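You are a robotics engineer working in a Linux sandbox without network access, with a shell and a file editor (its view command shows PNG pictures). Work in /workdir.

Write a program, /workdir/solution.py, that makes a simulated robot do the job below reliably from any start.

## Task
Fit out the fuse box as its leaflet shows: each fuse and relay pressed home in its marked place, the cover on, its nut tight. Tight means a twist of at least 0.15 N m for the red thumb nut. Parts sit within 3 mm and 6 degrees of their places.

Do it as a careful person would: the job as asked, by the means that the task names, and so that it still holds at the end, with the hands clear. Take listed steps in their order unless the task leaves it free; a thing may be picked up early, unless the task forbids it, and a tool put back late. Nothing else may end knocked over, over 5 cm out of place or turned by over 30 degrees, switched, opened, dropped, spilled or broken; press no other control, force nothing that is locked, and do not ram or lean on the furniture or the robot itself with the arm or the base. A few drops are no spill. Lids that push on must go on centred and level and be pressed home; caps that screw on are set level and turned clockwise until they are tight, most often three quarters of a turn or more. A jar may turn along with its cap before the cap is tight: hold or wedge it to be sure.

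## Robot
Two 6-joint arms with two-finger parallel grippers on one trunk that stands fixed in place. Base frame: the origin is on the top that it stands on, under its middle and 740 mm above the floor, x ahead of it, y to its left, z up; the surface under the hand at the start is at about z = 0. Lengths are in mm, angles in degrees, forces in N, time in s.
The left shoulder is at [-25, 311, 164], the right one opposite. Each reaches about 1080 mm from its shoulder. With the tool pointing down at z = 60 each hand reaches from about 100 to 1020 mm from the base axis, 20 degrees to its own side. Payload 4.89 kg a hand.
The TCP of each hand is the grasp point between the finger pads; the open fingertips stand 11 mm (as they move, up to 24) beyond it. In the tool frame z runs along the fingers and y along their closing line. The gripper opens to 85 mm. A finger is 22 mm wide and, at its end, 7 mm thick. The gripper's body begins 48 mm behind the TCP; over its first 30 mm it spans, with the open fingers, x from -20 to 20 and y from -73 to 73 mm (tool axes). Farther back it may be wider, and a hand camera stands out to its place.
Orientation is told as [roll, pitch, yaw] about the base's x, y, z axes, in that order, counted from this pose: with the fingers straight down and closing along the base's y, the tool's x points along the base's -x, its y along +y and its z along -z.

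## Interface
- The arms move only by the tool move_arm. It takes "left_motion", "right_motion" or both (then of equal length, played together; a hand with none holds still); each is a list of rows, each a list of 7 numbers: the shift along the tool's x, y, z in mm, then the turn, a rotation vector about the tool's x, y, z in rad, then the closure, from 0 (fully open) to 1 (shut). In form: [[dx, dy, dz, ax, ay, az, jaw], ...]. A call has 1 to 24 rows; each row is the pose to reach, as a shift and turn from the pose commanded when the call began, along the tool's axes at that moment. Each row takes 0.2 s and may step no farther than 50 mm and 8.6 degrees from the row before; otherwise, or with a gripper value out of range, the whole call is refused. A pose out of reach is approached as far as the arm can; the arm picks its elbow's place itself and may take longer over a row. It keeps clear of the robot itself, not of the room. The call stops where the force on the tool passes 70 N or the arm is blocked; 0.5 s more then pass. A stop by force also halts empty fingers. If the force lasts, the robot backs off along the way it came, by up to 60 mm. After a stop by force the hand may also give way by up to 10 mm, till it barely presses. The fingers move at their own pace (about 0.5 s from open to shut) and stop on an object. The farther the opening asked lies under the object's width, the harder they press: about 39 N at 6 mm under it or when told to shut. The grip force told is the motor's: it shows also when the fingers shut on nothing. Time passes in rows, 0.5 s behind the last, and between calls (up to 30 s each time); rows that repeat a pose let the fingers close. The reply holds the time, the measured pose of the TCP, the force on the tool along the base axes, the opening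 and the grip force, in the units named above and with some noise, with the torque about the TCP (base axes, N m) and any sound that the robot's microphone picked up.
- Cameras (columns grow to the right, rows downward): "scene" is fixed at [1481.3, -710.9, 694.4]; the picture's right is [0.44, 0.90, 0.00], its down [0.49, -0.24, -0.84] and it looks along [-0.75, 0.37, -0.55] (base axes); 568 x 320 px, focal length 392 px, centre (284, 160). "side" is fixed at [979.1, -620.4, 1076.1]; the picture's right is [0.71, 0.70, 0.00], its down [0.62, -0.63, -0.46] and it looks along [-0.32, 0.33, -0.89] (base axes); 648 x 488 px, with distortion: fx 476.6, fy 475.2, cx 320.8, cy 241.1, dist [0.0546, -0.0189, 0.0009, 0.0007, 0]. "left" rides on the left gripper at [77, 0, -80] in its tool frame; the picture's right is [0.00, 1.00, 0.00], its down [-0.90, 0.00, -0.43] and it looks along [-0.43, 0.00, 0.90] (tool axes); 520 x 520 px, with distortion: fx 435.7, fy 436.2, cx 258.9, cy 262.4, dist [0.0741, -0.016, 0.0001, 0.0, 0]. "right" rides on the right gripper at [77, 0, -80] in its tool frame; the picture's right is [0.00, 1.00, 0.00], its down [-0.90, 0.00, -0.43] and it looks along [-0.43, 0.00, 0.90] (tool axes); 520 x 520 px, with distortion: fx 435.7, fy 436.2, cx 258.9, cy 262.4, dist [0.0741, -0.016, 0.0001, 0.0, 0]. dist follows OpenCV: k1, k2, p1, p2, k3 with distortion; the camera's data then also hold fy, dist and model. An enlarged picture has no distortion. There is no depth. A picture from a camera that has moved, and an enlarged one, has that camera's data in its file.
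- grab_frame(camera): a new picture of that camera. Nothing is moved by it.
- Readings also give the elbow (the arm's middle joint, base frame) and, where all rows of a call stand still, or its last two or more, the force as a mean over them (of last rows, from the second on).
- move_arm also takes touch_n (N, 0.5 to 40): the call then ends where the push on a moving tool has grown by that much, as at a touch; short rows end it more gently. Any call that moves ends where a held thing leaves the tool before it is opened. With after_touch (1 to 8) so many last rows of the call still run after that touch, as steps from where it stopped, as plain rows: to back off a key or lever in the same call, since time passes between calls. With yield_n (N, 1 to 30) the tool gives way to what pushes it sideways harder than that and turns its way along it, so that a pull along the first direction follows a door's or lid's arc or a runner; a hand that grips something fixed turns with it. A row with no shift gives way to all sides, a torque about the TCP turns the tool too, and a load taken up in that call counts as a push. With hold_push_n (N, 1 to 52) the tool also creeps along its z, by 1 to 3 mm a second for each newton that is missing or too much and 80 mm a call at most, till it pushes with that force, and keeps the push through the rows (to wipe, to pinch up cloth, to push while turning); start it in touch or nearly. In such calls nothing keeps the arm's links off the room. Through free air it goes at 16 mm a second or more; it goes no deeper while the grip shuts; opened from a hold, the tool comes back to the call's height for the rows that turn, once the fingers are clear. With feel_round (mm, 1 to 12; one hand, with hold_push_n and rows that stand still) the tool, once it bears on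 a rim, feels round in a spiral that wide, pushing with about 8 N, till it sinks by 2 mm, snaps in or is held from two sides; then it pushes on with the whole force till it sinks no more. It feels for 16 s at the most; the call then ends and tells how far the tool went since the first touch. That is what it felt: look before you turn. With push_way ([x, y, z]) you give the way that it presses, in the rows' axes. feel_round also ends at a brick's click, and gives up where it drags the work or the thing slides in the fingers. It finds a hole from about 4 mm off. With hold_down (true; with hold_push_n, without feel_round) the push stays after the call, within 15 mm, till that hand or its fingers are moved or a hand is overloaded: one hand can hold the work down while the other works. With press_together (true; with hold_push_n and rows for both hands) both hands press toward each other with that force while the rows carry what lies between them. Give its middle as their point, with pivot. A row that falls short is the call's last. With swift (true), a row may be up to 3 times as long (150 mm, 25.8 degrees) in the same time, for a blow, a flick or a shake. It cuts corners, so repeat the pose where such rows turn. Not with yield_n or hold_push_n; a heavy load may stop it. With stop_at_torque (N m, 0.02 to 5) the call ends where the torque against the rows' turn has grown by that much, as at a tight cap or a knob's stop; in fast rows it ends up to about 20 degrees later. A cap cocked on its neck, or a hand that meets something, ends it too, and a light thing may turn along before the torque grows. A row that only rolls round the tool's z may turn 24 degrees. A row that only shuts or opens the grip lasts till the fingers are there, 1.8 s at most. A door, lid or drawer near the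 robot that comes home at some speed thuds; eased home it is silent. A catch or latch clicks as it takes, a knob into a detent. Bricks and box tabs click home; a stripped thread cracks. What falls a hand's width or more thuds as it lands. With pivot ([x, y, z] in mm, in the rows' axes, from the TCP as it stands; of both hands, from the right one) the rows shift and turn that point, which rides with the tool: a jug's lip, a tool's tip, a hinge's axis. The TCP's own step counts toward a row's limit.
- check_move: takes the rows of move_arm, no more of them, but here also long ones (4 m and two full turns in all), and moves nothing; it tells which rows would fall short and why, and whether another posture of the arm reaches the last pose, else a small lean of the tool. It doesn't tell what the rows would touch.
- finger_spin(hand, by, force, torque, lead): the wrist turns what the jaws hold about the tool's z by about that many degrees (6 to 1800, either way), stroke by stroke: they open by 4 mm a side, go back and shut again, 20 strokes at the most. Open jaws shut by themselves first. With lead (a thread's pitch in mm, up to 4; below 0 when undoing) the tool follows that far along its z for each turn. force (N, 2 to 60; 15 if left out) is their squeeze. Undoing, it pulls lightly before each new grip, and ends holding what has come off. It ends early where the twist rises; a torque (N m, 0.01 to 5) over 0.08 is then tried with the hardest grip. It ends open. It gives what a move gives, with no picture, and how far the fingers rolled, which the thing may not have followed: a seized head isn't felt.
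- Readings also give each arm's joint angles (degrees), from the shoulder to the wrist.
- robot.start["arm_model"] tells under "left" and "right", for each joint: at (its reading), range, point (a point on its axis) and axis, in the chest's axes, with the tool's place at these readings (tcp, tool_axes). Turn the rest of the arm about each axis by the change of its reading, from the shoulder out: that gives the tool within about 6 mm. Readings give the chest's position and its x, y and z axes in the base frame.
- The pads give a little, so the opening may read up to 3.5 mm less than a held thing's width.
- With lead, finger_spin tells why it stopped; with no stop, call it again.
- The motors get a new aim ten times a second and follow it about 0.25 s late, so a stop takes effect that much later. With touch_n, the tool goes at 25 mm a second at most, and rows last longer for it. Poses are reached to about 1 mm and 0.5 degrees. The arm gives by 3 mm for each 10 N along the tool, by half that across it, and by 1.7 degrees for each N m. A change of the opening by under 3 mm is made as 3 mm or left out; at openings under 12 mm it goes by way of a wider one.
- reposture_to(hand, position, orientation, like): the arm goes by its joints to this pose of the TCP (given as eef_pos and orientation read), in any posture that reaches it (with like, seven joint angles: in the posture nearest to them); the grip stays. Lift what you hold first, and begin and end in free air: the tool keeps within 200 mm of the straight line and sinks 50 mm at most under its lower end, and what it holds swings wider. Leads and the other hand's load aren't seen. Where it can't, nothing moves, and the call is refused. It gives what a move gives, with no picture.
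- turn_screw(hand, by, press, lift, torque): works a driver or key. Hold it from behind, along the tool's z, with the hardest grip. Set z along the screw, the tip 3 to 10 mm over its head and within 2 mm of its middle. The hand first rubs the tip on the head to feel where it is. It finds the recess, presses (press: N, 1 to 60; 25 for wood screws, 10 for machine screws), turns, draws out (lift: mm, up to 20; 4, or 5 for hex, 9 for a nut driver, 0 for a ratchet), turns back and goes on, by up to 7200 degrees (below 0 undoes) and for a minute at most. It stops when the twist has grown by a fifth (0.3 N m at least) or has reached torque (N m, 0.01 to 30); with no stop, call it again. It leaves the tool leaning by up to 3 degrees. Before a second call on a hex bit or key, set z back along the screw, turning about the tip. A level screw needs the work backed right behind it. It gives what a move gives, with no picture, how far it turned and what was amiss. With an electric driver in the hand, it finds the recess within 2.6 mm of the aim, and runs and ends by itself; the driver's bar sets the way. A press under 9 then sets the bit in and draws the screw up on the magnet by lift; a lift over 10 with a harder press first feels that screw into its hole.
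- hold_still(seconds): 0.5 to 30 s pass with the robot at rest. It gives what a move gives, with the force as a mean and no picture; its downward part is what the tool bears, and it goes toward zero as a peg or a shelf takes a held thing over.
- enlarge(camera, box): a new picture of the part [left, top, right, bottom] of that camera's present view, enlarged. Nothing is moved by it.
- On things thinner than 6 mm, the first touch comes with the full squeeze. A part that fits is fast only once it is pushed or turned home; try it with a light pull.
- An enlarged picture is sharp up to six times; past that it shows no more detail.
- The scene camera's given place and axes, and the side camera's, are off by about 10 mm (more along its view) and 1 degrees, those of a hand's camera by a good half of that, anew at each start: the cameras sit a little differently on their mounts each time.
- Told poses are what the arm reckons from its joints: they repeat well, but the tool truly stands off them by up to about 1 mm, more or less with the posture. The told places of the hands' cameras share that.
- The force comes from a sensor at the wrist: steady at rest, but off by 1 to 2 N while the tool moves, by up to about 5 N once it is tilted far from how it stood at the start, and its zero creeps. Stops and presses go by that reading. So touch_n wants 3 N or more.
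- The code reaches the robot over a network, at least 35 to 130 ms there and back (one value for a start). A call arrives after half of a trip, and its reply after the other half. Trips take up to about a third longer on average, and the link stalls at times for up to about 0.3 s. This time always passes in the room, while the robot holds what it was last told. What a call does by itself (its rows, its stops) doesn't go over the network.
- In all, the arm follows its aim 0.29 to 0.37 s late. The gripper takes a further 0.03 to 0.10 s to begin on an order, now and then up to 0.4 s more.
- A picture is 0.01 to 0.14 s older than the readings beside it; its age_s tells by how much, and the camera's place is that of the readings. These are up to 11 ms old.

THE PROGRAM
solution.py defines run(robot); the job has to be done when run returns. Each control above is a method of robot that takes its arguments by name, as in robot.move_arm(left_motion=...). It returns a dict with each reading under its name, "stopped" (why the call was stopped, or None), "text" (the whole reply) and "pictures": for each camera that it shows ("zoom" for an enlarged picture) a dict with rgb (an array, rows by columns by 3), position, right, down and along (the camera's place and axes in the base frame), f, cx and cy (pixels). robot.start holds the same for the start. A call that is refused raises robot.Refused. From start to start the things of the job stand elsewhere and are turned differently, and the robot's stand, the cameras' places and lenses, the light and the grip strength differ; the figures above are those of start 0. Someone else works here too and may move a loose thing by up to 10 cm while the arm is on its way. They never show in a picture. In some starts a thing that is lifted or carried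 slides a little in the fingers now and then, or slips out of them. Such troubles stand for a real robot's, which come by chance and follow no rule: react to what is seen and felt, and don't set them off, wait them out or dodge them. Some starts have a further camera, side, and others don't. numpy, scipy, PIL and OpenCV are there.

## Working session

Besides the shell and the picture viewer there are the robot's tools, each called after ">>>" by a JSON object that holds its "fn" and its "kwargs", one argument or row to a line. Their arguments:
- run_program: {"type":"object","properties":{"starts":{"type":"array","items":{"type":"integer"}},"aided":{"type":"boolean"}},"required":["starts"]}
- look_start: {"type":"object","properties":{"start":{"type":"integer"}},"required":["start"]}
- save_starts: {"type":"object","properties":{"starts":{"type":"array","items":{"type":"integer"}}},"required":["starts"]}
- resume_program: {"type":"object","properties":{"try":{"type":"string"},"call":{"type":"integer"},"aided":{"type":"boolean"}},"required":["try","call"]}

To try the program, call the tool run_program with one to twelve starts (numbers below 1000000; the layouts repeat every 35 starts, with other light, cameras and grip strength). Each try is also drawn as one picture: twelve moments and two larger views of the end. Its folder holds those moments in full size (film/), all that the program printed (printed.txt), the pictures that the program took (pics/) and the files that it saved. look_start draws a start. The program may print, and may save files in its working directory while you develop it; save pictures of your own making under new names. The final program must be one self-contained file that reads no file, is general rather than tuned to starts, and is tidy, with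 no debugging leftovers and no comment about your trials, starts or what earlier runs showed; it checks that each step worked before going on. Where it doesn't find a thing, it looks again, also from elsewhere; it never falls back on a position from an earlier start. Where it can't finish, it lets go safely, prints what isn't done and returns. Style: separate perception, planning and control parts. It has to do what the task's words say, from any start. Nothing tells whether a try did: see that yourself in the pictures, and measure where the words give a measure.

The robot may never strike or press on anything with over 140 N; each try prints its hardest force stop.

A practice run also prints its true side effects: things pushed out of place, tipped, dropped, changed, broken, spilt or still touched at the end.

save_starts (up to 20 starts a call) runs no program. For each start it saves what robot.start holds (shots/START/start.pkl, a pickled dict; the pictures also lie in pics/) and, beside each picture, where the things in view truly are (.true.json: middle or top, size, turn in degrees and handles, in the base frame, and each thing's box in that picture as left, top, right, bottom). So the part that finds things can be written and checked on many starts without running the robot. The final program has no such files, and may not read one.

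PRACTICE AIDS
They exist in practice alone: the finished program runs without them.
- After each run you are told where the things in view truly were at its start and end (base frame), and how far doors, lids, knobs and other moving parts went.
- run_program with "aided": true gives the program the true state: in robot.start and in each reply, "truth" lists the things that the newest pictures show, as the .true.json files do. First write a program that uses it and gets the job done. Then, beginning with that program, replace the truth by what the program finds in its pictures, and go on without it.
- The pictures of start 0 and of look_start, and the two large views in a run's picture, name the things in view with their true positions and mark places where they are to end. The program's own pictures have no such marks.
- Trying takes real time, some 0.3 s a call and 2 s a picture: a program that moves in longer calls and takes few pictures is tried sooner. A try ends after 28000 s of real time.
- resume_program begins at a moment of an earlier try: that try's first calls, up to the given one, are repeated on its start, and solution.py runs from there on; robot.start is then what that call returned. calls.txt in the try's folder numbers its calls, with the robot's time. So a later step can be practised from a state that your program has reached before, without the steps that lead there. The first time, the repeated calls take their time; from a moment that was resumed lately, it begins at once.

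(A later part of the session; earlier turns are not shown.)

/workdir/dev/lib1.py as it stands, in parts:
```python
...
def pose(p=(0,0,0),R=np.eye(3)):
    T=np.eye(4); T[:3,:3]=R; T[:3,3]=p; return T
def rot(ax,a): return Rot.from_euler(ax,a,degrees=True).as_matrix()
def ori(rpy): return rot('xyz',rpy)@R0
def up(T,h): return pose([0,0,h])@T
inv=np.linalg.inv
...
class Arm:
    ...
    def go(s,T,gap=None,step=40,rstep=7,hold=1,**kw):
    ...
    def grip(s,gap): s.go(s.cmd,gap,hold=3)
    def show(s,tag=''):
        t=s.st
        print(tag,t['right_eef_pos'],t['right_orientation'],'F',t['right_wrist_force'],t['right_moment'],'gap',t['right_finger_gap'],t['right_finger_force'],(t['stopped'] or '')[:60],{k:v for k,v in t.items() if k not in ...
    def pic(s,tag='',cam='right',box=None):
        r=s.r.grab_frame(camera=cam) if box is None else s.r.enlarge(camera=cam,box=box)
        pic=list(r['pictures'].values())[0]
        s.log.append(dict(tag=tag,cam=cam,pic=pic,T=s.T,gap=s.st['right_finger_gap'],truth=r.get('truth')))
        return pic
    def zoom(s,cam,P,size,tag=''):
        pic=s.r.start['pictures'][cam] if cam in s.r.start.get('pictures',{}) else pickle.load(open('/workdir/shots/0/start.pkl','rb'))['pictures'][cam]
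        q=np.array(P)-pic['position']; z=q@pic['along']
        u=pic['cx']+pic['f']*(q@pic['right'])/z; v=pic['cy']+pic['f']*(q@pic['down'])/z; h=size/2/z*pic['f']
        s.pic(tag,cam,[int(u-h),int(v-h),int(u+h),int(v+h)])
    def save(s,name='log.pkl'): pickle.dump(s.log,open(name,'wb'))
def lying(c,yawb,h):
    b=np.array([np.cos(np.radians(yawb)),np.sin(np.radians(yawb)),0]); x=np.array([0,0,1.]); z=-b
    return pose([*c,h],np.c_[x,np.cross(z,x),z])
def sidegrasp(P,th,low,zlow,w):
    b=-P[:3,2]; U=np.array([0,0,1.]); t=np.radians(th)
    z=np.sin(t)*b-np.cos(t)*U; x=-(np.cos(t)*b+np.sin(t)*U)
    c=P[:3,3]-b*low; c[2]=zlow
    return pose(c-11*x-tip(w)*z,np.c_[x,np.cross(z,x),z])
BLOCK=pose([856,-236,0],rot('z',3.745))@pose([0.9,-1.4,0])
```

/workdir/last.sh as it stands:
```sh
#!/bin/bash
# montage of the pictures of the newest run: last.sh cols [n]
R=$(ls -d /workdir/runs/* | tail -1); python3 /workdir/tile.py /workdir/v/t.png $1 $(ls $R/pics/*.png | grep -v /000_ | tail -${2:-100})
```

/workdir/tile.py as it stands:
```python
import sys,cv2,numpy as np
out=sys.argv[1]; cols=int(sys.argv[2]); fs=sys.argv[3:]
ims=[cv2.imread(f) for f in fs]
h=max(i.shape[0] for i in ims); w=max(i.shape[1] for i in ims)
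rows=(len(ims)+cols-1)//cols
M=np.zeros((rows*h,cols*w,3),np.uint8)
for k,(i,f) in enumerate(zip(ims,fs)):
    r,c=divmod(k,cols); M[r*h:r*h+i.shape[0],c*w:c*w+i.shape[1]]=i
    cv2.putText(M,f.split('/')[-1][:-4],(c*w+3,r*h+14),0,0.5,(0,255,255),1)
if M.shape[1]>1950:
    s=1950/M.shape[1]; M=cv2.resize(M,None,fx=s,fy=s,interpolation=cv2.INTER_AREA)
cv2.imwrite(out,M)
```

>>> {"fn": "run_program", "kwargs": {
  "starts": [0]
}}

```text
start 0: the program ran to its end; ended at 78 s after 61 calls; force stops 0; side effects: none; picture: runs/009_start0/film.png
truly, at the start (base frame, mm): fuse block middle [856.0, -236.0, 47.0], turned 4.0 degrees; clear fuse cover middle [1066.0, -268.0, 34.0], turned 83.0 degrees; large yellow fuse middle [503.0, -317.0, 4.0], turned -162.0 degrees; large green fuse middle [686.0, -455.0, 4.0], turned -6.0 degrees; large orange fuse middle [807.0, -448.0, 4.0], turned 119.0 degrees; large red fuse middle [562.0, -429.0, 4.0], turned 11.0 degrees; large blue fuse middle [486.0, -423.0, 4.0], turned 154.0 degrees; large white fuse middle [874.0, -419.0, 4.0], turned 102.0 degrees; black relay middle [564.0, -216.0, 14.0], turned -90.0 degrees; grey relay middle [736.0, -441.0, 14.0], turned 80.0 degrees; red thumb nut middle [1000.0, -430.0, 8.0], turned 145.0 degrees; model water can middle [325.0, -403.0, 25.0], turned -90.0 degrees; mushroom vent middle [325.0, -351.0, 20.0], turned -90.0 degrees; model chimney middle [325.0, -299.0, 30.0], turned -90.0 degrees; bow board middle [255.0, -403.0, 32.0], turned -90.0 degrees; model boat leaflet middle [519.0, 30.0, 133.0], turned -90.0 degrees
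truly, at the end (base frame, mm): fuse block middle [856.0, -236.0, 47.0], turned 4.0 degrees; clear fuse cover middle [1066.0, -268.0, 34.0], turned 83.0 degrees; large yellow fuse middle [790.0, -265.0, 43.0], turned 4.0 degrees; large green fuse middle [686.0, -455.0, 4.0], turned -6.0 degrees; large orange fuse middle [807.0, -448.0, 4.0], turned 119.0 degrees; large red fuse middle [562.0, -429.0, 4.0], turned 11.0 degrees; large blue fuse middle [486.0, -423.0, 4.0], turned 154.0 degrees; large white fuse middle [874.0, -419.0, 4.0], turned 102.0 degrees; black relay middle [564.0, -216.0, 14.0], turned -90.0 degrees; grey relay middle [736.0, -441.0, 14.0], turned 80.0 degrees; red thumb nut middle [1000.0, -430.0, 8.0], turned 145.0 degrees; fuse stand middle [648.0, -315.0, 9.0], turned 0.0 degrees; fuse box leaflet middle [911.0, -38.0, 133.0], turned 1.0 degrees; model boat leaflet middle [519.0, 30.0, 133.0], turned -90.0 degrees; red cabin middle [340.0, 330.0, 21.0], turned -90.0 degrees
table [514.9, -314.2, 23.4] [0.1, -15.2, -161.8] F [-0.8, 0.1, 1.5] [-0.01, -0.16, 0.0] gap 42.1 0.5 stopped in row 7 (right hand): the force on the tool changed {}
[ 515.3 -314.5   25.8]
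grip [515.1, -314.8, 25.7] [0.1, -15.2, -161.8] F [-0.3, -0.4, 0.4] [0.01, -0.07, -0.03] gap 29.2 38.9  {}
lift [515.1, -314.5, 105.4] [0.1, -15.2, -161.8] F [-0.1, 0.7, -0.3] [-0.11, -0.02, 0.0] gap 29.2 38.3  {}
[[  -0.     1.     0.   674.7]
 [   0.3   -0.     1.  -437.2]
 [   1.     0.    -0.3   34. ]
 [   0.     0.     0.     1. ]]
over [674.8, -438.3, 78.8] [2.2, 75.0, -88.4] F [1.2, 2.3, 0.1] [-0.02, 0.0, 0.2] gap 29.2 39.0  {}
  fine 1 [ 0.1 -0.1  0.2]
in [674.2, -437.9, 33.8] [2.1, 75.0, -88.5] F [1.2, 2.3, 0.8] [-0.04, 0.0, 0.23] gap 29.2 38.9 stopped in row 11 (right hand): the force on the tool change {}
[ 674.7 -437.2   34. ]
  fine 4 [0.3 0.4 0.2]
down [674.7, -416.3, 48.7] [0.0, 0.3, -0.2] F [0.0, -0.1, 0.5] [0.01, -0.02, -0.01] gap 21.9 0.0  {}
grip2 [674.6, -416.3, 48.6] [-0.2, -0.1, -0.2] F [-0.3, -0.1, -0.1] [0.03, -0.08, 0.01] gap 9.2 38.8  {}
lift [674.5, -416.3, 118.2] [0.0, 0.2, -0.2] F [-0.1, -0.3, -0.7] [0.02, -0.04, -0.03] gap 9.2 39.1  {}
[[   0.1   -1.     0.   791.5]
 [  -1.    -0.1    0.  -265.6]
 [  -0.    -0.    -1.    64.6]
 [   0.     0.     0.     1. ]]
  fine 4 [-0.3 -0.8 -0.1]
touch [790.8, -264.8, 75.0] [0.3, -0.2, 93.5] F [-2.7, -0.5, 0.9] [0.03, 0.06, 0.01] gap 9.2 38.4 stopped in row 6 (right hand): the force on the tool changed {}
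[ 791.5 -265.6   64.6]
push [790.8, -264.9, 74.9] [0.3, -0.3, 93.5] F [-3.2, 0.3, 3.1] [0.06, 0.14, 0.01] gap 9.2 38.3  {}
push [790.8, -265.1, 74.1] [0.3, -0.2, 93.5] F [-3.5, 0.1, 3.6] [0.04, 0.14, 0.02] gap 9.2 38.7  {}
push [790.7, -264.9, 73.2] [0.4, -0.1, 93.5] F [-5.0, -1.2, 5.4] [0.0, 0.22, 0.0] gap 9.2 38.7  {}
push [790.7, -265.0, 72.6] [0.3, -0.2, 93.5] F [-4.5, 0.2, 6.2] [0.04, 0.15, 0.02] gap 9.2 38.7  {}
push [790.4, -265.2, 70.4] [0.3, -0.2, 93.6] F [-4.1, -0.1, 5.2] [0.07, 0.17, 0.04] gap 9.2 38.6  {}
push [790.7, -265.2, 69.4] [0.4, -0.1, 93.6] F [-5.8, -1.4, 8.0] [0.0, 0.28, 0.04] gap 9.2 39.2  {}
push [790.7, -265.1, 69.2] [0.4, -0.1, 93.6] F [-6.5, -1.9, 9.3] [0.0, 0.26, 0.04] gap 9.2 39.1  {}
push [790.7, -265.2, 68.7] [0.3, -0.2, 93.6] F [-6.3, -0.2, 11.9] [0.08, 0.27, 0.03] gap 9.2 38.9  {}
push [790.8, -265.0, 68.5] [0.4, -0.1, 93.6] F [-6.6, -2.1, 12.8] [0.02, 0.42, 0.03] gap 9.2 38.5  {}
```

```bash
cd /workdir; ./last.sh 5; head -22 $(ls -d runs/* | tail -1)/printed.txt
```

```text
table [514.9, -314.2, 23.4] [0.1, -15.2, -161.8] F [-0.8, 0.1, 1.5] [-0.01, -0.16, 0.0] gap 42.1 0.5 stopped in row 7 (right hand): the force on the tool changed {}
[ 515.3 -314.5   25.8]
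grip [515.1, -314.8, 25.7] [0.1, -15.2, -161.8] F [-0.3, -0.4, 0.4] [0.01, -0.07, -0.03] gap 29.2 38.9  {}
lift [515.1, -314.5, 105.4] [0.1, -15.2, -161.8] F [-0.1, 0.7, -0.3] [-0.11, -0.02, 0.0] gap 29.2 38.3  {}
[[  -0.     1.     0.   674.7]
 [   0.3   -0.     1.  -437.2]
 [   1.     0.    -0.3   34. ]
 [   0.     0.     0.     1. ]]
over [674.8, -438.3, 78.8] [2.2, 75.0, -88.4] F [1.2, 2.3, 0.1] [-0.02, 0.0, 0.2] gap 29.2 39.0  {}
  fine 1 [ 0.1 -0.1  0.2]
in [674.2, -437.9, 33.8] [2.1, 75.0, -88.5] F [1.2, 2.3, 0.8] [-0.04, 0.0, 0.23] gap 29.2 38.9 stopped in row 11 (right hand): the force on the tool change {}
[ 674.7 -437.2   34. ]
  fine 4 [0.3 0.4 0.2]
down [674.7, -416.3, 48.7] [0.0, 0.3, -0.2] F [0.0, -0.1, 0.5] [0.01, -0.02, -0.01] gap 21.9 0.0  {}
grip2 [674.6, -416.3, 48.6] [-0.2, -0.1, -0.2] F [-0.3, -0.1, -0.1] [0.03, -0.08, 0.01] gap 9.2 38.8  {}
lift [674.5, -416.3, 118.2] [0.0, 0.2, -0.2] F [-0.1, -0.3, -0.7] [0.02, -0.04, -0.03] gap 9.2 39.1  {}
[[   0.1   -1.     0.   791.5]
 [  -1.    -0.1    0.  -265.6]
 [  -0.    -0.    -1.    64.6]
 [   0.     0.     0.     1. ]]
  fine 4 [-0.3 -0.8 -0.1]
touch [790.8, -264.8, 75.0] [0.3, -0.2, 93.5] F [-2.7, -0.5, 0.9] [0.03, 0.06, 0.01] gap 9.2 38.4 stopped in row 6 (right hand): the force on the tool changed {}
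```

View /workdir/v/t.png

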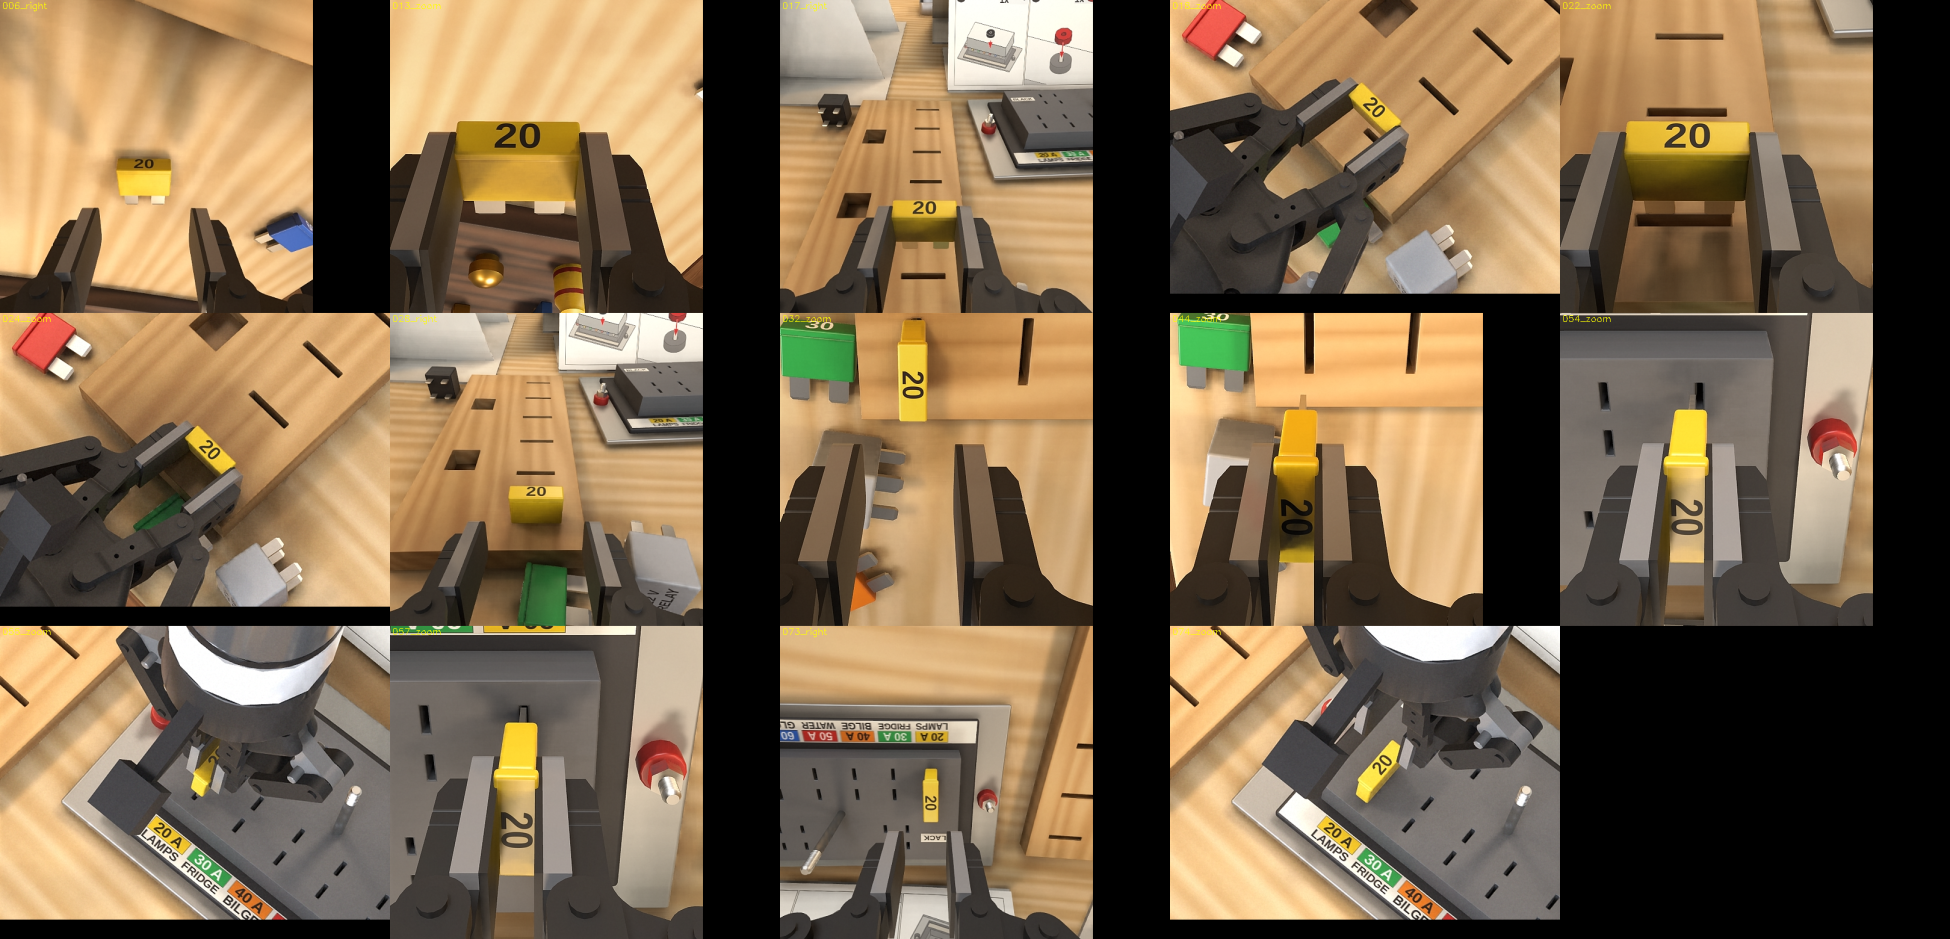

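```bash
cd /workdir
cat > dev/e7.py <<'E'
def fuse(a,c,yb,x,off,mode):
    b=np.array([np.cos(np.radians(yb)),np.sin(np.radians(yb))])
    P=lying(np.array(c)+11*b,yb,4.5)
    G=sidegrasp(P,15,21,1,29)
    a.go(up(G,120),42); a.go(up(G,8))
    a.go(up(G,-5),step=2,touch_n=4)
    a.go(up(a.cmd,2)); a.grip(0); G=a.T
    a.go(up(a.cmd,80))
    H=inv(P)@G
    S=pose([674.5,-416,18],rot('z',-90)); T=S@H
    a.go(pose([640,-420,140],ori([0,0,-90]))); a.go(up(T,45)); a.go(up(T,16))
    a.go(up(T,-2),step=2,touch_n=4); a.show('in')
    a.grip(45); a.go(a.cmd@pose([0,0,-25])); a.go(up(a.cmd,100))
    G=pose([674.5,-416,18+7+23.5],ori([0,0,0]))
    a.go(up(G,60),22); a.go(G,step=5,touch_n=5); a.grip(0); H=inv(S)@a.T
    a.go(up(a.cmd,70),step=10)
    T=pose(off)@BLOCK@pose([x,-24,34])@H; print(T[:3,3])
    a.go(up(T,60)); a.go(up(T,16))
    if mode=='hop':
        for d in ([3,3,4],[2,2,2],[0,4,0],[6,6,6]):
            E=[]
            for k in range(6):
                a.go(pose(np.array(d)*(1+.1*k),rot('xyz',[0,0,0]))@up(T,16),hold=0); a.go(up(T,16),hold=1); E.append(a.T[:3,3]-up(T,16)[:3,3])
            print(d,np.array(E).ravel())
        a.go(up(T,-3),step=1.5,touch_n=5); a.show('touch')
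        for f in (15,25,35): a.go(a.cmd,hold=8,hold_push_n=f); a.show('push%d'%f)
    else:
        a.go(up(T,-3),step=1.5,touch_n=5); a.show('touch')
        a.go(a.cmd,hold=8,hold_push_n=30,feel_round=4); a.show('feel')
    a.go(a.T); a.show('eased'); a.grip(20); a.go(up(a.cmd,80))
def run(robot):
    a=Arm(robot)
    robot.move_arm(left_motion=[[0,0,-30*k,0,0,0,0] for k in (1,2,3)]+[[0,40*k,-90,0,0,0,0] for k in range(1,7)])
    fuse(a,[510.3,-316.1],198,-67.5,[-.8,.5,0],'hop')
    fuse(a,[562-6*np.cos(.192)+1,-429-6*np.sin(.192)-1],11,13.5,[1.5,0,0],'feel')
    # grey relay
    yb=80; b=np.array([np.cos(np.radians(yb)),np.sin(np.radians(yb))])
    P=lying(np.array([737,-442])+7.5*b,yb,14); G=sidegrasp(P,15,25,8,28)
    a.go(up(G,100),40); a.pic('relay'); a.go(G,step=5,touch_n=5); a.show('relay'); a.grip(0); a.show('grip'); H=inv(P)@a.T; a.go(up(a.cmd,90)); a.pic('held',box=[130,230,400,500])
    S=pose([646,-395,18+11],rot('z',-90)); T=S@H
    a.go(up(T,50)); a.go(up(T,5)); a.go(up(T,-3),step=1.5,touch_n=4); a.show('stand'); print(T[:3,3]); a.grip(45); a.go(a.cmd@pose([0,0,-35])); a.pic('stood'); a.go(up(a.cmd,100))
    G=S@pose([0,0,8+22.7],ori([0,0,90]))
    a.go(up(G,60),42); a.pic('stood'); a.go(G,step=5,touch_n=5); a.grip(0); a.show('grip2'); H=inv(S)@a.T; a.go(up(a.cmd,80)); a.pic('held',box=[130,230,400,500])
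    T=pose([-.8,.5,0])@BLOCK@pose([40,22,34])@H; print(T[:3,3])
    a.go(up(T,60)); a.go(up(T,15)); a.pic('hover',box=[130,230,400,500]); a.go(up(T,-3),step=1.5,touch_n=5); a.show('touch')
    a.go(a.cmd,hold=8,hold_push_n=30,feel_round=4); a.show('feel')
    a.go(a.T); a.grip(40); a.go(up(a.cmd,80)); a.pic('done'); a.zoom('side',[856,-236,40],200)
    a.save()
E
cat dev/lib1.py dev/e7.py > solution.py
```

```text
(no output)
```

>>> {"fn": "run_program", "kwargs": {
  "starts": [0]
}}

```text
start 0: the program ran to its end; ended at 218 s after 130 calls; force stops 1, the hardest at 70 N; side effects: none; picture: runs/010_start0/film.png
truly, at the start (base frame, mm): fuse block middle [856.0, -236.0, 47.0], turned 4.0 degrees; clear fuse cover middle [1066.0, -268.0, 34.0], turned 83.0 degrees; large yellow fuse middle [503.0, -317.0, 4.0], turned -162.0 degrees; large green fuse middle [686.0, -455.0, 4.0], turned -6.0 degrees; large orange fuse middle [807.0, -448.0, 4.0], turned 119.0 degrees; large red fuse middle [562.0, -429.0, 4.0], turned 11.0 degrees; large blue fuse middle [486.0, -423.0, 4.0], turned 154.0 degrees; large white fuse middle [874.0, -419.0, 4.0], turned 102.0 degrees; black relay middle [564.0, -216.0, 14.0], turned -90.0 degrees; grey relay middle [736.0, -441.0, 14.0], turned 80.0 degrees; red thumb nut middle [1000.0, -430.0, 8.0], turned 145.0 degrees; model water can middle [325.0, -403.0, 25.0], turned -90.0 degrees; mushroom vent middle [325.0, -351.0, 20.0], turned -90.0 degrees; model chimney middle [325.0, -299.0, 30.0], turned -90.0 degrees; bow board middle [255.0, -403.0, 32.0], turned -90.0 degrees; model boat leaflet middle [519.0, 30.0, 133.0], turned -90.0 degrees
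truly, at the end (base frame, mm): fuse block middle [856.0, -236.0, 47.0], turned 4.0 degrees; clear fuse cover middle [1066.0, -268.0, 34.0], turned 83.0 degrees; large yellow fuse middle [790.0, -265.0, 39.0], turned 4.0 degrees; large green fuse middle [686.0, -455.0, 4.0], turned -6.0 degrees; large orange fuse middle [807.0, -448.0, 4.0], turned 119.0 degrees; large red fuse middle [871.0, -259.0, 40.0], turned 4.0 degrees; large blue fuse middle [486.0, -423.0, 4.0], turned 154.0 degrees; large white fuse middle [874.0, -419.0, 4.0], turned 102.0 degrees; black relay middle [564.0, -216.0, 14.0], turned -90.0 degrees; grey relay middle [895.0, -212.0, 42.0], turned 4.0 degrees; red thumb nut middle [1000.0, -430.0, 8.0], turned 145.0 degrees; fuse box leaflet middle [911.0, -38.0, 133.0], turned 1.0 degrees; fuse stand middle [648.0, -315.0, 9.0], turned 0.0 degrees; diesel filter leaflet middle [890.0, 181.0, 133.0], turned 180.0 degrees; model boat leaflet middle [519.0, 30.0, 133.0], turned -90.0 degrees; red cabin middle [340.0, 330.0, 21.0], turned -90.0 degrees
0.02] gap 9.2 38.7 stopped in row 8 (right hand): the force on the tool changed {}
push15 [789.8, -264.1, 64.8] [0.0, 0.0, 93.7] F [-2.6, -0.3, 8.2] [0.09, 0.08, 0.01] gap 9.2 38.7  {'heard': 'snap'}
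push25 [790.0, -264.2, 64.4] [-0.1, -0.1, 93.7] F [-5.7, 1.1, 24.4] [0.14, 0.22, 0.0] gap 9.2 39.2  {}
push35 [790.3, -264.5, 62.0] [-0.1, 0.0, 93.7] F [-9.0, 0.7, 33.8] [0.11, 0.29, -0.01] gap 9.2 38.6  {}
eased [790.3, -264.5, 62.0] [-0.1, 0.0, 93.7] F [-9.0, 0.9, 33.8] [0.09, 0.27, -0.01] gap 9.2 39.0  {}
in [674.4, -437.6, 33.7] [-0.6, 75.2, -90.9] F [0.9, 2.7, 0.8] [-0.05, -0.03, 0.17] gap 29.2 38.7 stopped in row 11 (right hand): the force on the tool change {'stops so far': '1, the hardest at 70 N'}
[ 873.1 -260.6   64.6]
touch [873.0, -260.6, 67.8] [0.0, -0.2, 93.9] F [0.5, -0.1, 0.7] [0.0, 0.03, -0.01] gap 9.2 38.5 stopped in row 12 (right hand): the force on the tool change {'stops so far': '1, the hardest at 70 N'}
feel [870.7, -259.1, 56.5] [0.2, 0.1, 93.9] F [-0.2, -0.9, 3.5] [0.02, 0.05, 0.0] gap 9.2 38.9 stopped in row 9 (right hand): it sank and bears again, or i {'the right tool went since the first touch': [-2.4, 1.4, -11.2], 'stops so far': '1, the hardest at 70 N'}
eased [870.7, -259.1, 56.5] [0.2, 0.1, 93.9] F [-0.2, -0.6, 3.3] [-0.01, 0.06, -0.02] gap 9.2 39.1  {'stops so far': '1, the hardest at 70 N'}
relay [734.5, -454.4, 32.3] [-0.1, -14.9, 79.9] F [0.8, 0.5, 0.1] [-0.06, 0.07, 0.01] gap 39.7 0.1  {'stops so far': '1, the hardest at 70 N'}
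grip [734.5, -454.4, 32.5] [-0.1, -14.9, 79.9] F [0.7, 0.0, 0.6] [0.01, 0.06, 0.01] gap 28.1 38.8  {'stops so far': '1, the hardest at 70 N'}
stand [646.0, -413.1, 49.4] [0.0, 75.3, -89.9] F [1.1, 1.9, 0.9] [0.01, -0.05, 0.2] gap 28.1 39.1 stopped in row 6 (right hand): the force on the tool changed {'stops so far': '1, the hardest at 70 N'}
[ 646.3 -413.5   49.1]
grip2 [646.0, -395.5, 59.7] [-0.2, 0.4, -0.2] F [0.6, 0.0, 0.3] [-0.01, 0.02, 0.0] gap 28.1 38.6  {'stops so far': '1, the hardest at 70 N'}
[ 895.2 -212.2   64.7]
touch [894.3, -213.0, 73.1] [0.2, 0.4, 93.4] F [0.5, 0.2, 0.2] [0.03, 0.12, 0.03] gap 28.1 39.6 stopped in row 6 (right hand): the force on the tool changed {'stops so far': '1, the hardest at 70 N'}
feel [894.2, -211.9, 64.3] [0.2, 0.2, 93.5] F [-0.6, -0.2, 2.6] [0.01, -0.02, 0.02] gap 28.1 38.2 stopped in row 9 (right hand): it sank and bears again, or i {'the right tool went since the first touch': [-0.4, 0.4, -8.5], 'heard': 'snap', 'stops so far': '1, the hardest at 70 N'}
```

```bash
cd /workdir; ./last.sh 4; head -18 $(ls -d runs/* | tail -1)/printed.txt
```

```text
in [674.0, -437.3, 35.0] [1.3, 74.8, -89.2] F [1.0, 1.9, 0.8] [0.01, -0.04, 0.18] gap 29.2 38.1 stopped in row 10 (right hand): the force on the tool change {}
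[ 790.2 -264.9   65. ]
[3, 3, 4] [ 0.1  0.1  0.2  0.4  0.3  0.2 -0.3 -0.3  0.2 -0.1 -0.3 -0.2  0.  -0.2  0.5  0.  -0.1 -0.2]
[2, 2, 2] [ 0.2  0.  -0.2 -0.1 -0.2  0.5 -0.2 -0.1  0.4  0.1  0.2  0.3  0.2  0.1 -0.1 -0.1  0.3  0.4]
[0, 4, 0] [ 0.2  0.1  0.5 -0.2  0.   0.2 -0.2  0.3 -0.1  0.   0.4  0.  -0.1  0.1 -0.4 -0.1  0.2 -0.1]
[6, 6, 6] [ 0.2  0.2  0.   0.3 -0.1 -0.1 -0.3  0.4  0.4 -0.2  0.2  0.3 -0.4  0.3  0.   0.3 -0.1  0.5]
touch [789.8, -264.2, 74.0] [0.0, 0.0, 93.7] F [-0.1, 0.4, 0.7] [0.03, 0.02, 0.02] gap 9.2 38.7 stopped in row 8 (right hand): the force on the tool changed {}
push15 [789.8, -264.1, 64.8] [0.0, 0.0, 93.7] F [-2.6, -0.3, 8.2] [0.09, 0.08, 0.01] gap 9.2 38.7  {'heard': 'snap'}
push25 [790.0, -264.2, 64.4] [-0.1, -0.1, 93.7] F [-5.7, 1.1, 24.4] [0.14, 0.22, 0.0] gap 9.2 39.2  {}
push35 [790.3, -264.5, 62.0] [-0.1, 0.0, 93.7] F [-9.0, 0.7, 33.8] [0.11, 0.29, -0.01] gap 9.2 38.6  {}
eased [790.3, -264.5, 62.0] [-0.1, 0.0, 93.7] F [-9.0, 0.9, 33.8] [0.09, 0.27, -0.01] gap 9.2 39.0  {}
in [674.4, -437.6, 33.7] [-0.6, 75.2, -90.9] F [0.9, 2.7, 0.8] [-0.05, -0.03, 0.17] gap 29.2 38.7 stopped in row 11 (right hand): the force on the tool change {'stops so far': '1, the hardest at 70 N'}
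[ 873.1 -260.6   64.6]
touch [873.0, -260.6, 67.8] [0.0, -0.2, 93.9] F [0.5, -0.1, 0.7] [0.0, 0.03, -0.01] gap 9.2 38.5 stopped in row 12 (right hand): the force on the tool change {'stops so far': '1, the hardest at 70 N'}
feel [870.7, -259.1, 56.5] [0.2, 0.1, 93.9] F [-0.2, -0.9, 3.5] [0.02, 0.05, 0.0] gap 9.2 38.9 stopped in row 9 (right hand): it sank and bears again, or i {'the right tool went since the first touch': [-2.4, 1.4, -11.2], 'stops so far': '1, the hardest at 70 N'}
eased [870.7, -259.1, 56.5] [0.2, 0.1, 93.9] F [-0.2, -0.6, 3.3] [-0.01, 0.06, -0.02] gap 9.2 39.1  {'stops so far': '1, the hardest at 70 N'}
relay [734.5, -454.4, 32.3] [-0.1, -14.9, 79.9] F [0.8, 0.5, 0.1] [-0.06, 0.07, 0.01] gap 39.7 0.1  {'stops so far': '1, the hardest at 70 N'}
grip [734.5, -454.4, 32.5] [-0.1, -14.9, 79.9] F [0.7, 0.0, 0.6] [0.01, 0.06, 0.01] gap 28.1 38.8  {'stops so far': '1, the hardest at 70 N'}
```

View /workdir/v/t.png

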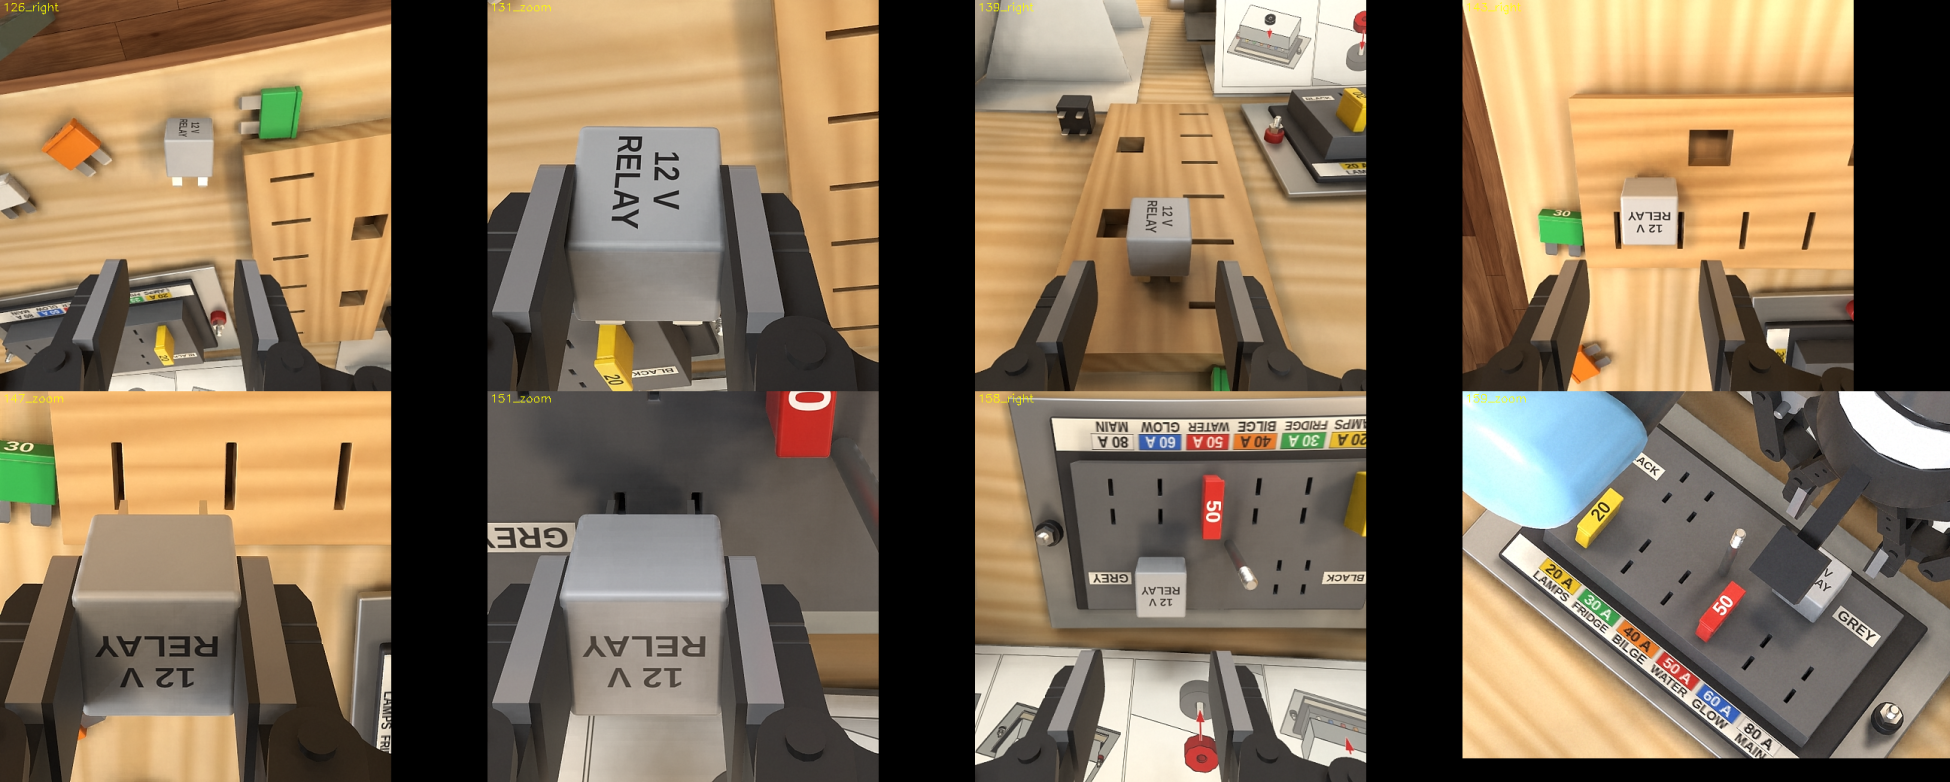

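```bash
cd /workdir
cat > dev/k0.py <<'E'
import numpy as np
def ik(T):
    z=T[:3,2]; W2=T[:3,3]-242*z-[60,-420,164]
    r=np.hypot(*W2[:2]); q1=np.arctan2(W2[1],W2[0])-np.arcsin(134/r)
    u=np.array([np.cos(q1),np.sin(q1),0]); n=np.array([-u[1],u[0],0])
    q6=np.arccos(z@n); m=(z-np.cos(q6)*n)/np.sin(q6); phi=np.arctan2(-m[2],m@u)
    a=W2@u-100*np.sin(phi); h=W2[2]-100*np.cos(phi); return np.hypot(a,h)
E
cd dev; python3 -c "
exec(open('lib1.py').read()); from k0 import *
for P in ([1066,-268,57],[1096,-259,57],[1102,-431,2],[945,-252,41],[945,-252,65],[878,-228,100]):
    o=[]
    for lean in (0,10,20,30,35,40,45,50,60):
        az=np.degrees(np.arctan2(P[1]+420,P[0]-60))-7; R=ori([0,-lean,az]); T=pose(np.array(P)-R[:,2]*22+[0,0,11*np.sin(np.radians(lean))],R); o.append(ik(T))
    print(P,np.array(o))
"
cat > e8.py <<'E'
def run(robot):
    a=Arm(robot)
    robot.move_arm(left_motion=[[0,0,-30*k,0,0,0,0] for k in (1,2,3)]+[[0,40*k,-90,0,0,0,0] for k in range(1,7)])
    C=pose([1066,-268,0],rot('z',83)); R=ori([0,-40,0])
    G=pose(np.array([1066,-268,56])+11*R[:,0]-22*R[:,2],R)
    a.go(pose([850,-300,250],R),52); a.go(up(G,60)); a.pic('pre'); a.go(up(G,10)); a.go(up(G,-5),step=2,touch_n=4); a.show('top'); print(G[:3,3])
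    a.go(up(a.cmd,2)); a.grip(0); a.show('grip'); H=inv(C)@a.T
    a.go(up(a.cmd,30),step=10); a.show('lift'); a.zoom('side',[1066,-268,60],300); a.go(pose([-30,0,80])@a.cmd); a.pic('held')
    S=pose([648,-330,18],rot('z',90)); T=S@H
    a.go(up(T,90)); a.go(up(T,6)); a.go(up(T,-5),step=2,touch_n=4); a.show('down'); print(T[:3,3]); a.grip(55); a.go(up(a.cmd,60)); a.pic('staged')
    G=pose([648,-330,18+56+22],ori([0,0,0])); a.go(up(G,100)); a.pic('staged'); a.go(up(G,6)); a.go(up(G,-5),step=2,touch_n=4); a.show('top'); a.go(up(a.cmd,2)); a.grip(0); a.show('grip'); H=inv(S)@a.T
    a.go(up(a.cmd,85),step=20); a.pic('held'); a.show('held')
    T=pose([-.8,.5,0])@BLOCK@pose([0,0,15],rot('z',180))@H; print(T[:3,3])
    a.go(up(T,90)); a.go(up(T,35)); a.pic('over'); a.zoom('side',[856,-236,60],300)
    a.go(up(T,-3),step=2,touch_n=5); a.show('touch')
    a.go(a.cmd,hold=8,hold_push_n=15,feel_round=4); a.show('feel')
    a.go(a.cmd,hold=8,hold_push_n=30); a.show('push'); a.go(up(a.cmd,1)); a.grip(55); a.go(up(a.cmd,70)); a.pic('on'); a.zoom('side',[856,-236,60],300)
    # nut
    N=pose([1000,-430,0]); R=ori([0,-30,-7]); G=pose(np.array([1000,-430,1])+11*R[:,0]-22.7*R[:,2]-np.array([4,0,0]),R)
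    a.go(up(G,120),45); a.go(up(G,8)); a.go(up(G,-5),step=2,touch_n=4); a.show('table'); a.go(up(a.cmd,2)); a.grip(0); a.show('grip'); H=inv(N)@a.T
    a.go(up(a.cmd,70),step=20); a.pic('held',box=[130,230,400,500]); S=pose([646,-395,18]); T=S@H
    a.go(up(T,50)); a.go(up(T,6)); a.go(up(T,-5),step=2,touch_n=4); a.show('down'); a.grip(45); a.go(up(a.cmd,50))
    G=pose([646,-395,18+4+22.7],ori([0,0,0])); a.go(up(G,50)); a.pic('staged'); a.go(G,step=5,touch_n=4); a.grip(0); a.show('grip'); H=inv(S)@a.T
    a.go(up(a.cmd,100)); a.pic('held',box=[130,230,400,500])
    T=pose([-.8,.5,0])@pose(BLOCK[:3,3]+[0,0,93])@H; print(T[:3,3])
    a.go(up(T,25)); a.go(up(T,4)); a.pic('over',box=[130,230,400,500]); a.go(up(T,-12),step=1.5,touch_n=4); a.show('touch'); a.zoom('scene',[856,-236,90],180)
    for k in range(4):
        a.st=robot.finger_spin(hand='right',by=1800,force=20,torque=0.25,lead=1.0); a.show('spin'); print(a.st['text'][-500:]); a.cmd=a.T
        a.zoom('scene',[856,-236,90],180)
        if a.st['stopped']: break
    a.gap=50; a.go(up(a.cmd,50)); a.pic('end')
    a.save()
E
cd ..; cat dev/lib1.py dev/e8.py > solution.py
```

```text
[1066, -268, 57] [922.  875.  831.6 793.5 777.2 762.9 751.1 741.7 731.4]
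[1096, -259, 57] [952.9 906.  862.6 824.7 808.5 794.3 782.5 773.2 762.8]
[1102, -431, 2] [939.  892.9 850.9 815.  799.9 787.1 776.8 769.1 762.1]
[945, -252, 41] [803.3 756.1 712.5 674.4 658.1 644.1 632.5 623.6 614.8]
[945, -252, 65] [807.8 760.3 716.  677.  660.1 645.3 633.  623.3 612.6]
[878, -228, 100] [756.4 708.3 662.7 621.7 603.7 587.6 573.9 562.7 549.2]
```

>>> {"fn": "run_program", "kwargs": {
  "starts": [0]
}}

```text
start 0: the program ran to its end; ended at 267 s after 69 calls; force stops 0; side effects: none; picture: runs/011_start0/film.png
truly, at the start (base frame, mm): fuse block middle [856.0, -236.0, 47.0], turned 4.0 degrees; clear fuse cover middle [1066.0, -268.0, 34.0], turned 83.0 degrees; large yellow fuse middle [503.0, -317.0, 4.0], turned -162.0 degrees; large green fuse middle [686.0, -455.0, 4.0], turned -6.0 degrees; large orange fuse middle [807.0, -448.0, 4.0], turned 119.0 degrees; large red fuse middle [562.0, -429.0, 4.0], turned 11.0 degrees; large blue fuse middle [486.0, -423.0, 4.0], turned 154.0 degrees; large white fuse middle [874.0, -419.0, 4.0], turned 102.0 degrees; black relay middle [564.0, -216.0, 14.0], turned -90.0 degrees; grey relay middle [736.0, -441.0, 14.0], turned 80.0 degrees; red thumb nut middle [1000.0, -430.0, 8.0], turned 145.0 degrees; model water can middle [325.0, -403.0, 25.0], turned -90.0 degrees; mushroom vent middle [325.0, -351.0, 20.0], turned -90.0 degrees; model chimney middle [325.0, -299.0, 30.0], turned -90.0 degrees; bow board middle [255.0, -403.0, 32.0], turned -90.0 degrees; model boat leaflet middle [519.0, 30.0, 133.0], turned -90.0 degrees
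truly, at the end (base frame, mm): fuse block middle [855.0, -236.0, 47.0], turned 4.0 degrees; clear fuse cover middle [1080.0, -267.0, 34.0], turned 87.0 degrees; large yellow fuse middle [503.0, -317.0, 4.0], turned -162.0 degrees; large green fuse middle [686.0, -455.0, 4.0], turned -6.0 degrees; large orange fuse middle [807.0, -448.0, 4.0], turned 119.0 degrees; large red fuse middle [562.0, -429.0, 4.0], turned 11.0 degrees; large blue fuse middle [486.0, -423.0, 4.0], turned 154.0 degrees; large white fuse middle [874.0, -419.0, 4.0], turned 102.0 degrees; black relay middle [564.0, -216.0, 14.0], turned -90.0 degrees; grey relay middle [736.0, -441.0, 14.0], turned 80.0 degrees; red thumb nut middle [855.0, -236.0, 88.0], turned -14.0 degrees; fuse box leaflet middle [911.0, -38.0, 133.0], turned 1.0 degrees; fuse stand middle [648.0, -315.0, 9.0], turned 0.0 degrees; model boat leaflet middle [519.0, 30.0, 133.0], turned -90.0 degrees; red cabin middle [340.0, 330.0, 21.0], turned -90.0 degrees; diesel filter leaflet middle [890.0, 181.0, 133.0], turned 180.0 degrees
1, -29.8, -6.8] F [1.0, -0.3, 1.4] [0.02, -0.13, 0.02] gap 24.8 38.0  {}
down [620.2, -392.9, 43.5] [0.0, -29.6, -6.7] F [0.8, -0.4, -0.5] [0.04, -0.01, 0.01] gap 24.8 38.6 stopped in row 7 (right hand): the force on the tool changed {}
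grip [645.9, -395.4, 44.9] [-0.2, 0.2, -0.1] F [0.6, -0.6, 0.4] [0.09, 0.05, 0.0] gap 28.1 38.4  {}
[ 856.1 -237.2  119.9]
touch [855.8, -237.2, 118.0] [-0.2, 0.2, -0.1] F [0.2, 0.9, 0.3] [-0.04, 0.0, 0.0] gap 27.3 36.2 stopped in row 7 (right hand): the force on the tool changed {}
spin [855.9, -236.1, 115.5] [-0.9, 0.1, -150.1] F [-0.1, -0.5, -0.2] [0.07, -0.06, -0.02] gap 41.3 0.1  {'fingers rolled': 1050.0, 'strokes': 7}
eft_elbow: [-63.0, 432.0, 571.1]
right_eef_pos: [855.9, -236.1, 115.5]
right_orientation: [-0.9, 0.1, -150.1]
right_wrist_force: [-0.1, -0.5, -0.2]
right_mean force: [-0.15, -0.31, -0.2]
right_moment: [0.07, -0.06, -0.02]
right_finger_gap: 41.3
right_finger_force: 0.1
right_joint angles: [3.3, 49.5, 0.0, 52.6, 101.8, 89.2, 153.5]
right_elbow: [381.9, -393.9, 440.0]
chest position: [0.1, -0.0, 163.9]
chest axes: [[1.0, 0.0, 0.0], [0.0, 1.0, 0.0], [0.0, 0.0, 1.0]]
fingers rolled: 1050.0
strokes: 7
spin [855.0, -236.5, 114.1] [-0.5, 0.0, -150.7] F [0.5, -0.1, -0.3] [0.0, 0.05, -0.02] gap 41.3 0.1  {'fingers rolled': 900.0, 'strokes': 6}
9]
left_elbow: [-63.0, 432.0, 571.1]
right_eef_pos: [855.0, -236.5, 114.1]
right_orientation: [-0.5, 0.0, -150.7]
right_wrist_force: [0.5, -0.1, -0.3]
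right_mean force: [0.62, -0.34, -0.19]
right_moment: [0.0, 0.05, -0.02]
right_finger_gap: 41.3
right_finger_force: 0.1
right_joint angles: [3.4, 49.4, 0.0, 53.0, 102.2, 89.5, 154.1]
right_elbow: [382.1, -394.0, 441.1]
chest position: [0.1, -0.0, 163.9]
chest axes: [[1.0, 0.0, 0.0], [0.0, 1.0, 0.0], [0.0, 0.0, 1.0]]
fingers rolled: 900.0
strokes: 6
spin [854.7, -236.9, 113.1] [0.2, 0.3, -91.4] F [0.8, -0.2, -0.2] [0.0, 0.09, -0.01] gap 41.3 0.1 the twist at the wrist rose to the torque asked for {'fingers rolled': 305.0, 'strokes': 4}
7, -236.9, 113.1]
right_orientation: [0.2, 0.3, -91.4]
right_wrist_force: [0.8, -0.2, -0.2]
right_mean force: [0.75, 0.09, -0.03]
right_moment: [0.0, 0.09, -0.01]
right_finger_gap: 41.3
right_finger_force: 0.1
right_joint angles: [3.4, 49.1, 0.0, 53.8, 103.1, 89.7, 94.9]
right_elbow: [380.2, -393.9, 441.8]
chest position: [0.1, -0.0, 163.9]
chest axes: [[1.0, 0.0, 0.0], [0.0, 1.0, 0.0], [0.0, 0.0, 1.0]]
fingers rolled: 305.0
strokes: 4
stopped: the twist at the wrist rose to the torque asked for
```

```bash
cd /workdir; ./last.sh 5; head -22 $(ls -d runs/* | tail -1)/printed.txt
```

```text
top [1043.0, -267.9, 73.8] [-0.1, -39.9, -0.1] F [1.0, 0.7, 0.0] [-0.05, -0.09, -0.04] gap 52.4 0.4 stopped in row 4 (right hand): the force on the tool changed {}
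[1043.4 -268.    65.8]
grip [1043.3, -267.7, 80.1] [-0.1, -40.3, 0.1] F [0.0, 0.3, -0.6] [-0.03, -0.09, -0.03] gap 0.0 30.9 stopped in row 3 (right hand): the held thing left the tool; {}
lift [1043.1, -267.8, 110.4] [-0.1, -40.3, 0.1] F [1.0, -0.1, -1.3] [0.03, -0.06, 0.02] gap 0.0 31.5  {}
down [625.4, -332.7, 93.1] [-0.2, -40.3, 7.1] F [0.4, 0.3, -0.5] [0.0, -0.06, 0.0] gap 0.0 31.1  {}
[ 625.4 -332.5   98.1]
top [648.5, -330.5, 91.6] [0.0, -0.2, -0.2] F [-0.1, -0.4, 0.4] [0.01, -0.04, 0.0] gap 54.8 0.0  {}
grip [648.1, -330.4, 93.3] [0.0, -0.2, -0.2] F [0.1, -0.3, 0.0] [0.03, 0.0, -0.01] gap 0.0 31.7  {}
held [648.2, -330.3, 177.6] [0.0, -0.2, -0.2] F [0.0, 0.0, -0.3] [-0.01, -0.02, -0.03] gap 0.0 30.7  {}
[ 856.6 -236.7   90.3]
touch [856.7, -236.5, 115.4] [-0.1, 0.0, 93.3] F [0.3, -0.4, 0.9] [0.04, 0.0, 0.0] gap 0.0 31.3 stopped in row 8 (right hand): the force on the tool changed {}
feel [856.7, -237.0, 115.4] [-0.4, -0.2, 93.3] F [-0.1, 2.0, 9.5] [0.05, 0.02, 0.0] gap 0.0 31.7  {'the right tool went since the first touch': [0.1, -0.5, 0.0]}
push [856.7, -237.0, 115.3] [-0.5, -0.2, 93.3] F [-6.4, 1.0, 29.6] [0.09, 0.15, -0.03] gap 0.0 29.3  {}
table [975.2, -428.4, 22.9] [0.0, -30.0, -6.8] F [-0.5, -0.6, 2.8] [-0.02, 0.04, 0.01] gap 41.3 0.7 stopped in row 3 (right hand): the force on the tool changed {}
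grip [974.6, -428.1, 24.7] [0.1, -29.8, -6.8] F [1.0, -0.3, 1.4] [0.02, -0.13, 0.02] gap 24.8 38.0  {}
down [620.2, -392.9, 43.5] [0.0, -29.6, -6.7] F [0.8, -0.4, -0.5] [0.04, -0.01, 0.01] gap 24.8 38.6 stopped in row 7 (right hand): the force on the tool changed {}
grip [645.9, -395.4, 44.9] [-0.2, 0.2, -0.1] F [0.6, -0.6, 0.4] [0.09, 0.05, 0.0] gap 28.1 38.4  {}
[ 856.1 -237.2  119.9]
touch [855.8, -237.2, 118.0] [-0.2, 0.2, -0.1] F [0.2, 0.9, 0.3] [-0.04, 0.0, 0.0] gap 27.3 36.2 stopped in row 7 (right hand): the force on the tool changed {}
spin [855.9, -236.1, 115.5] [-0.9, 0.1, -150.1] F [-0.1, -0.5, -0.2] [0.07, -0.06, -0.02] gap 41.3 0.1  {'fingers rolled': 1050.0, 'strokes': 7}
eft_elbow: [-63.0, 432.0, 571.1]
right_eef_pos: [855.9, -236.1, 115.5]
```

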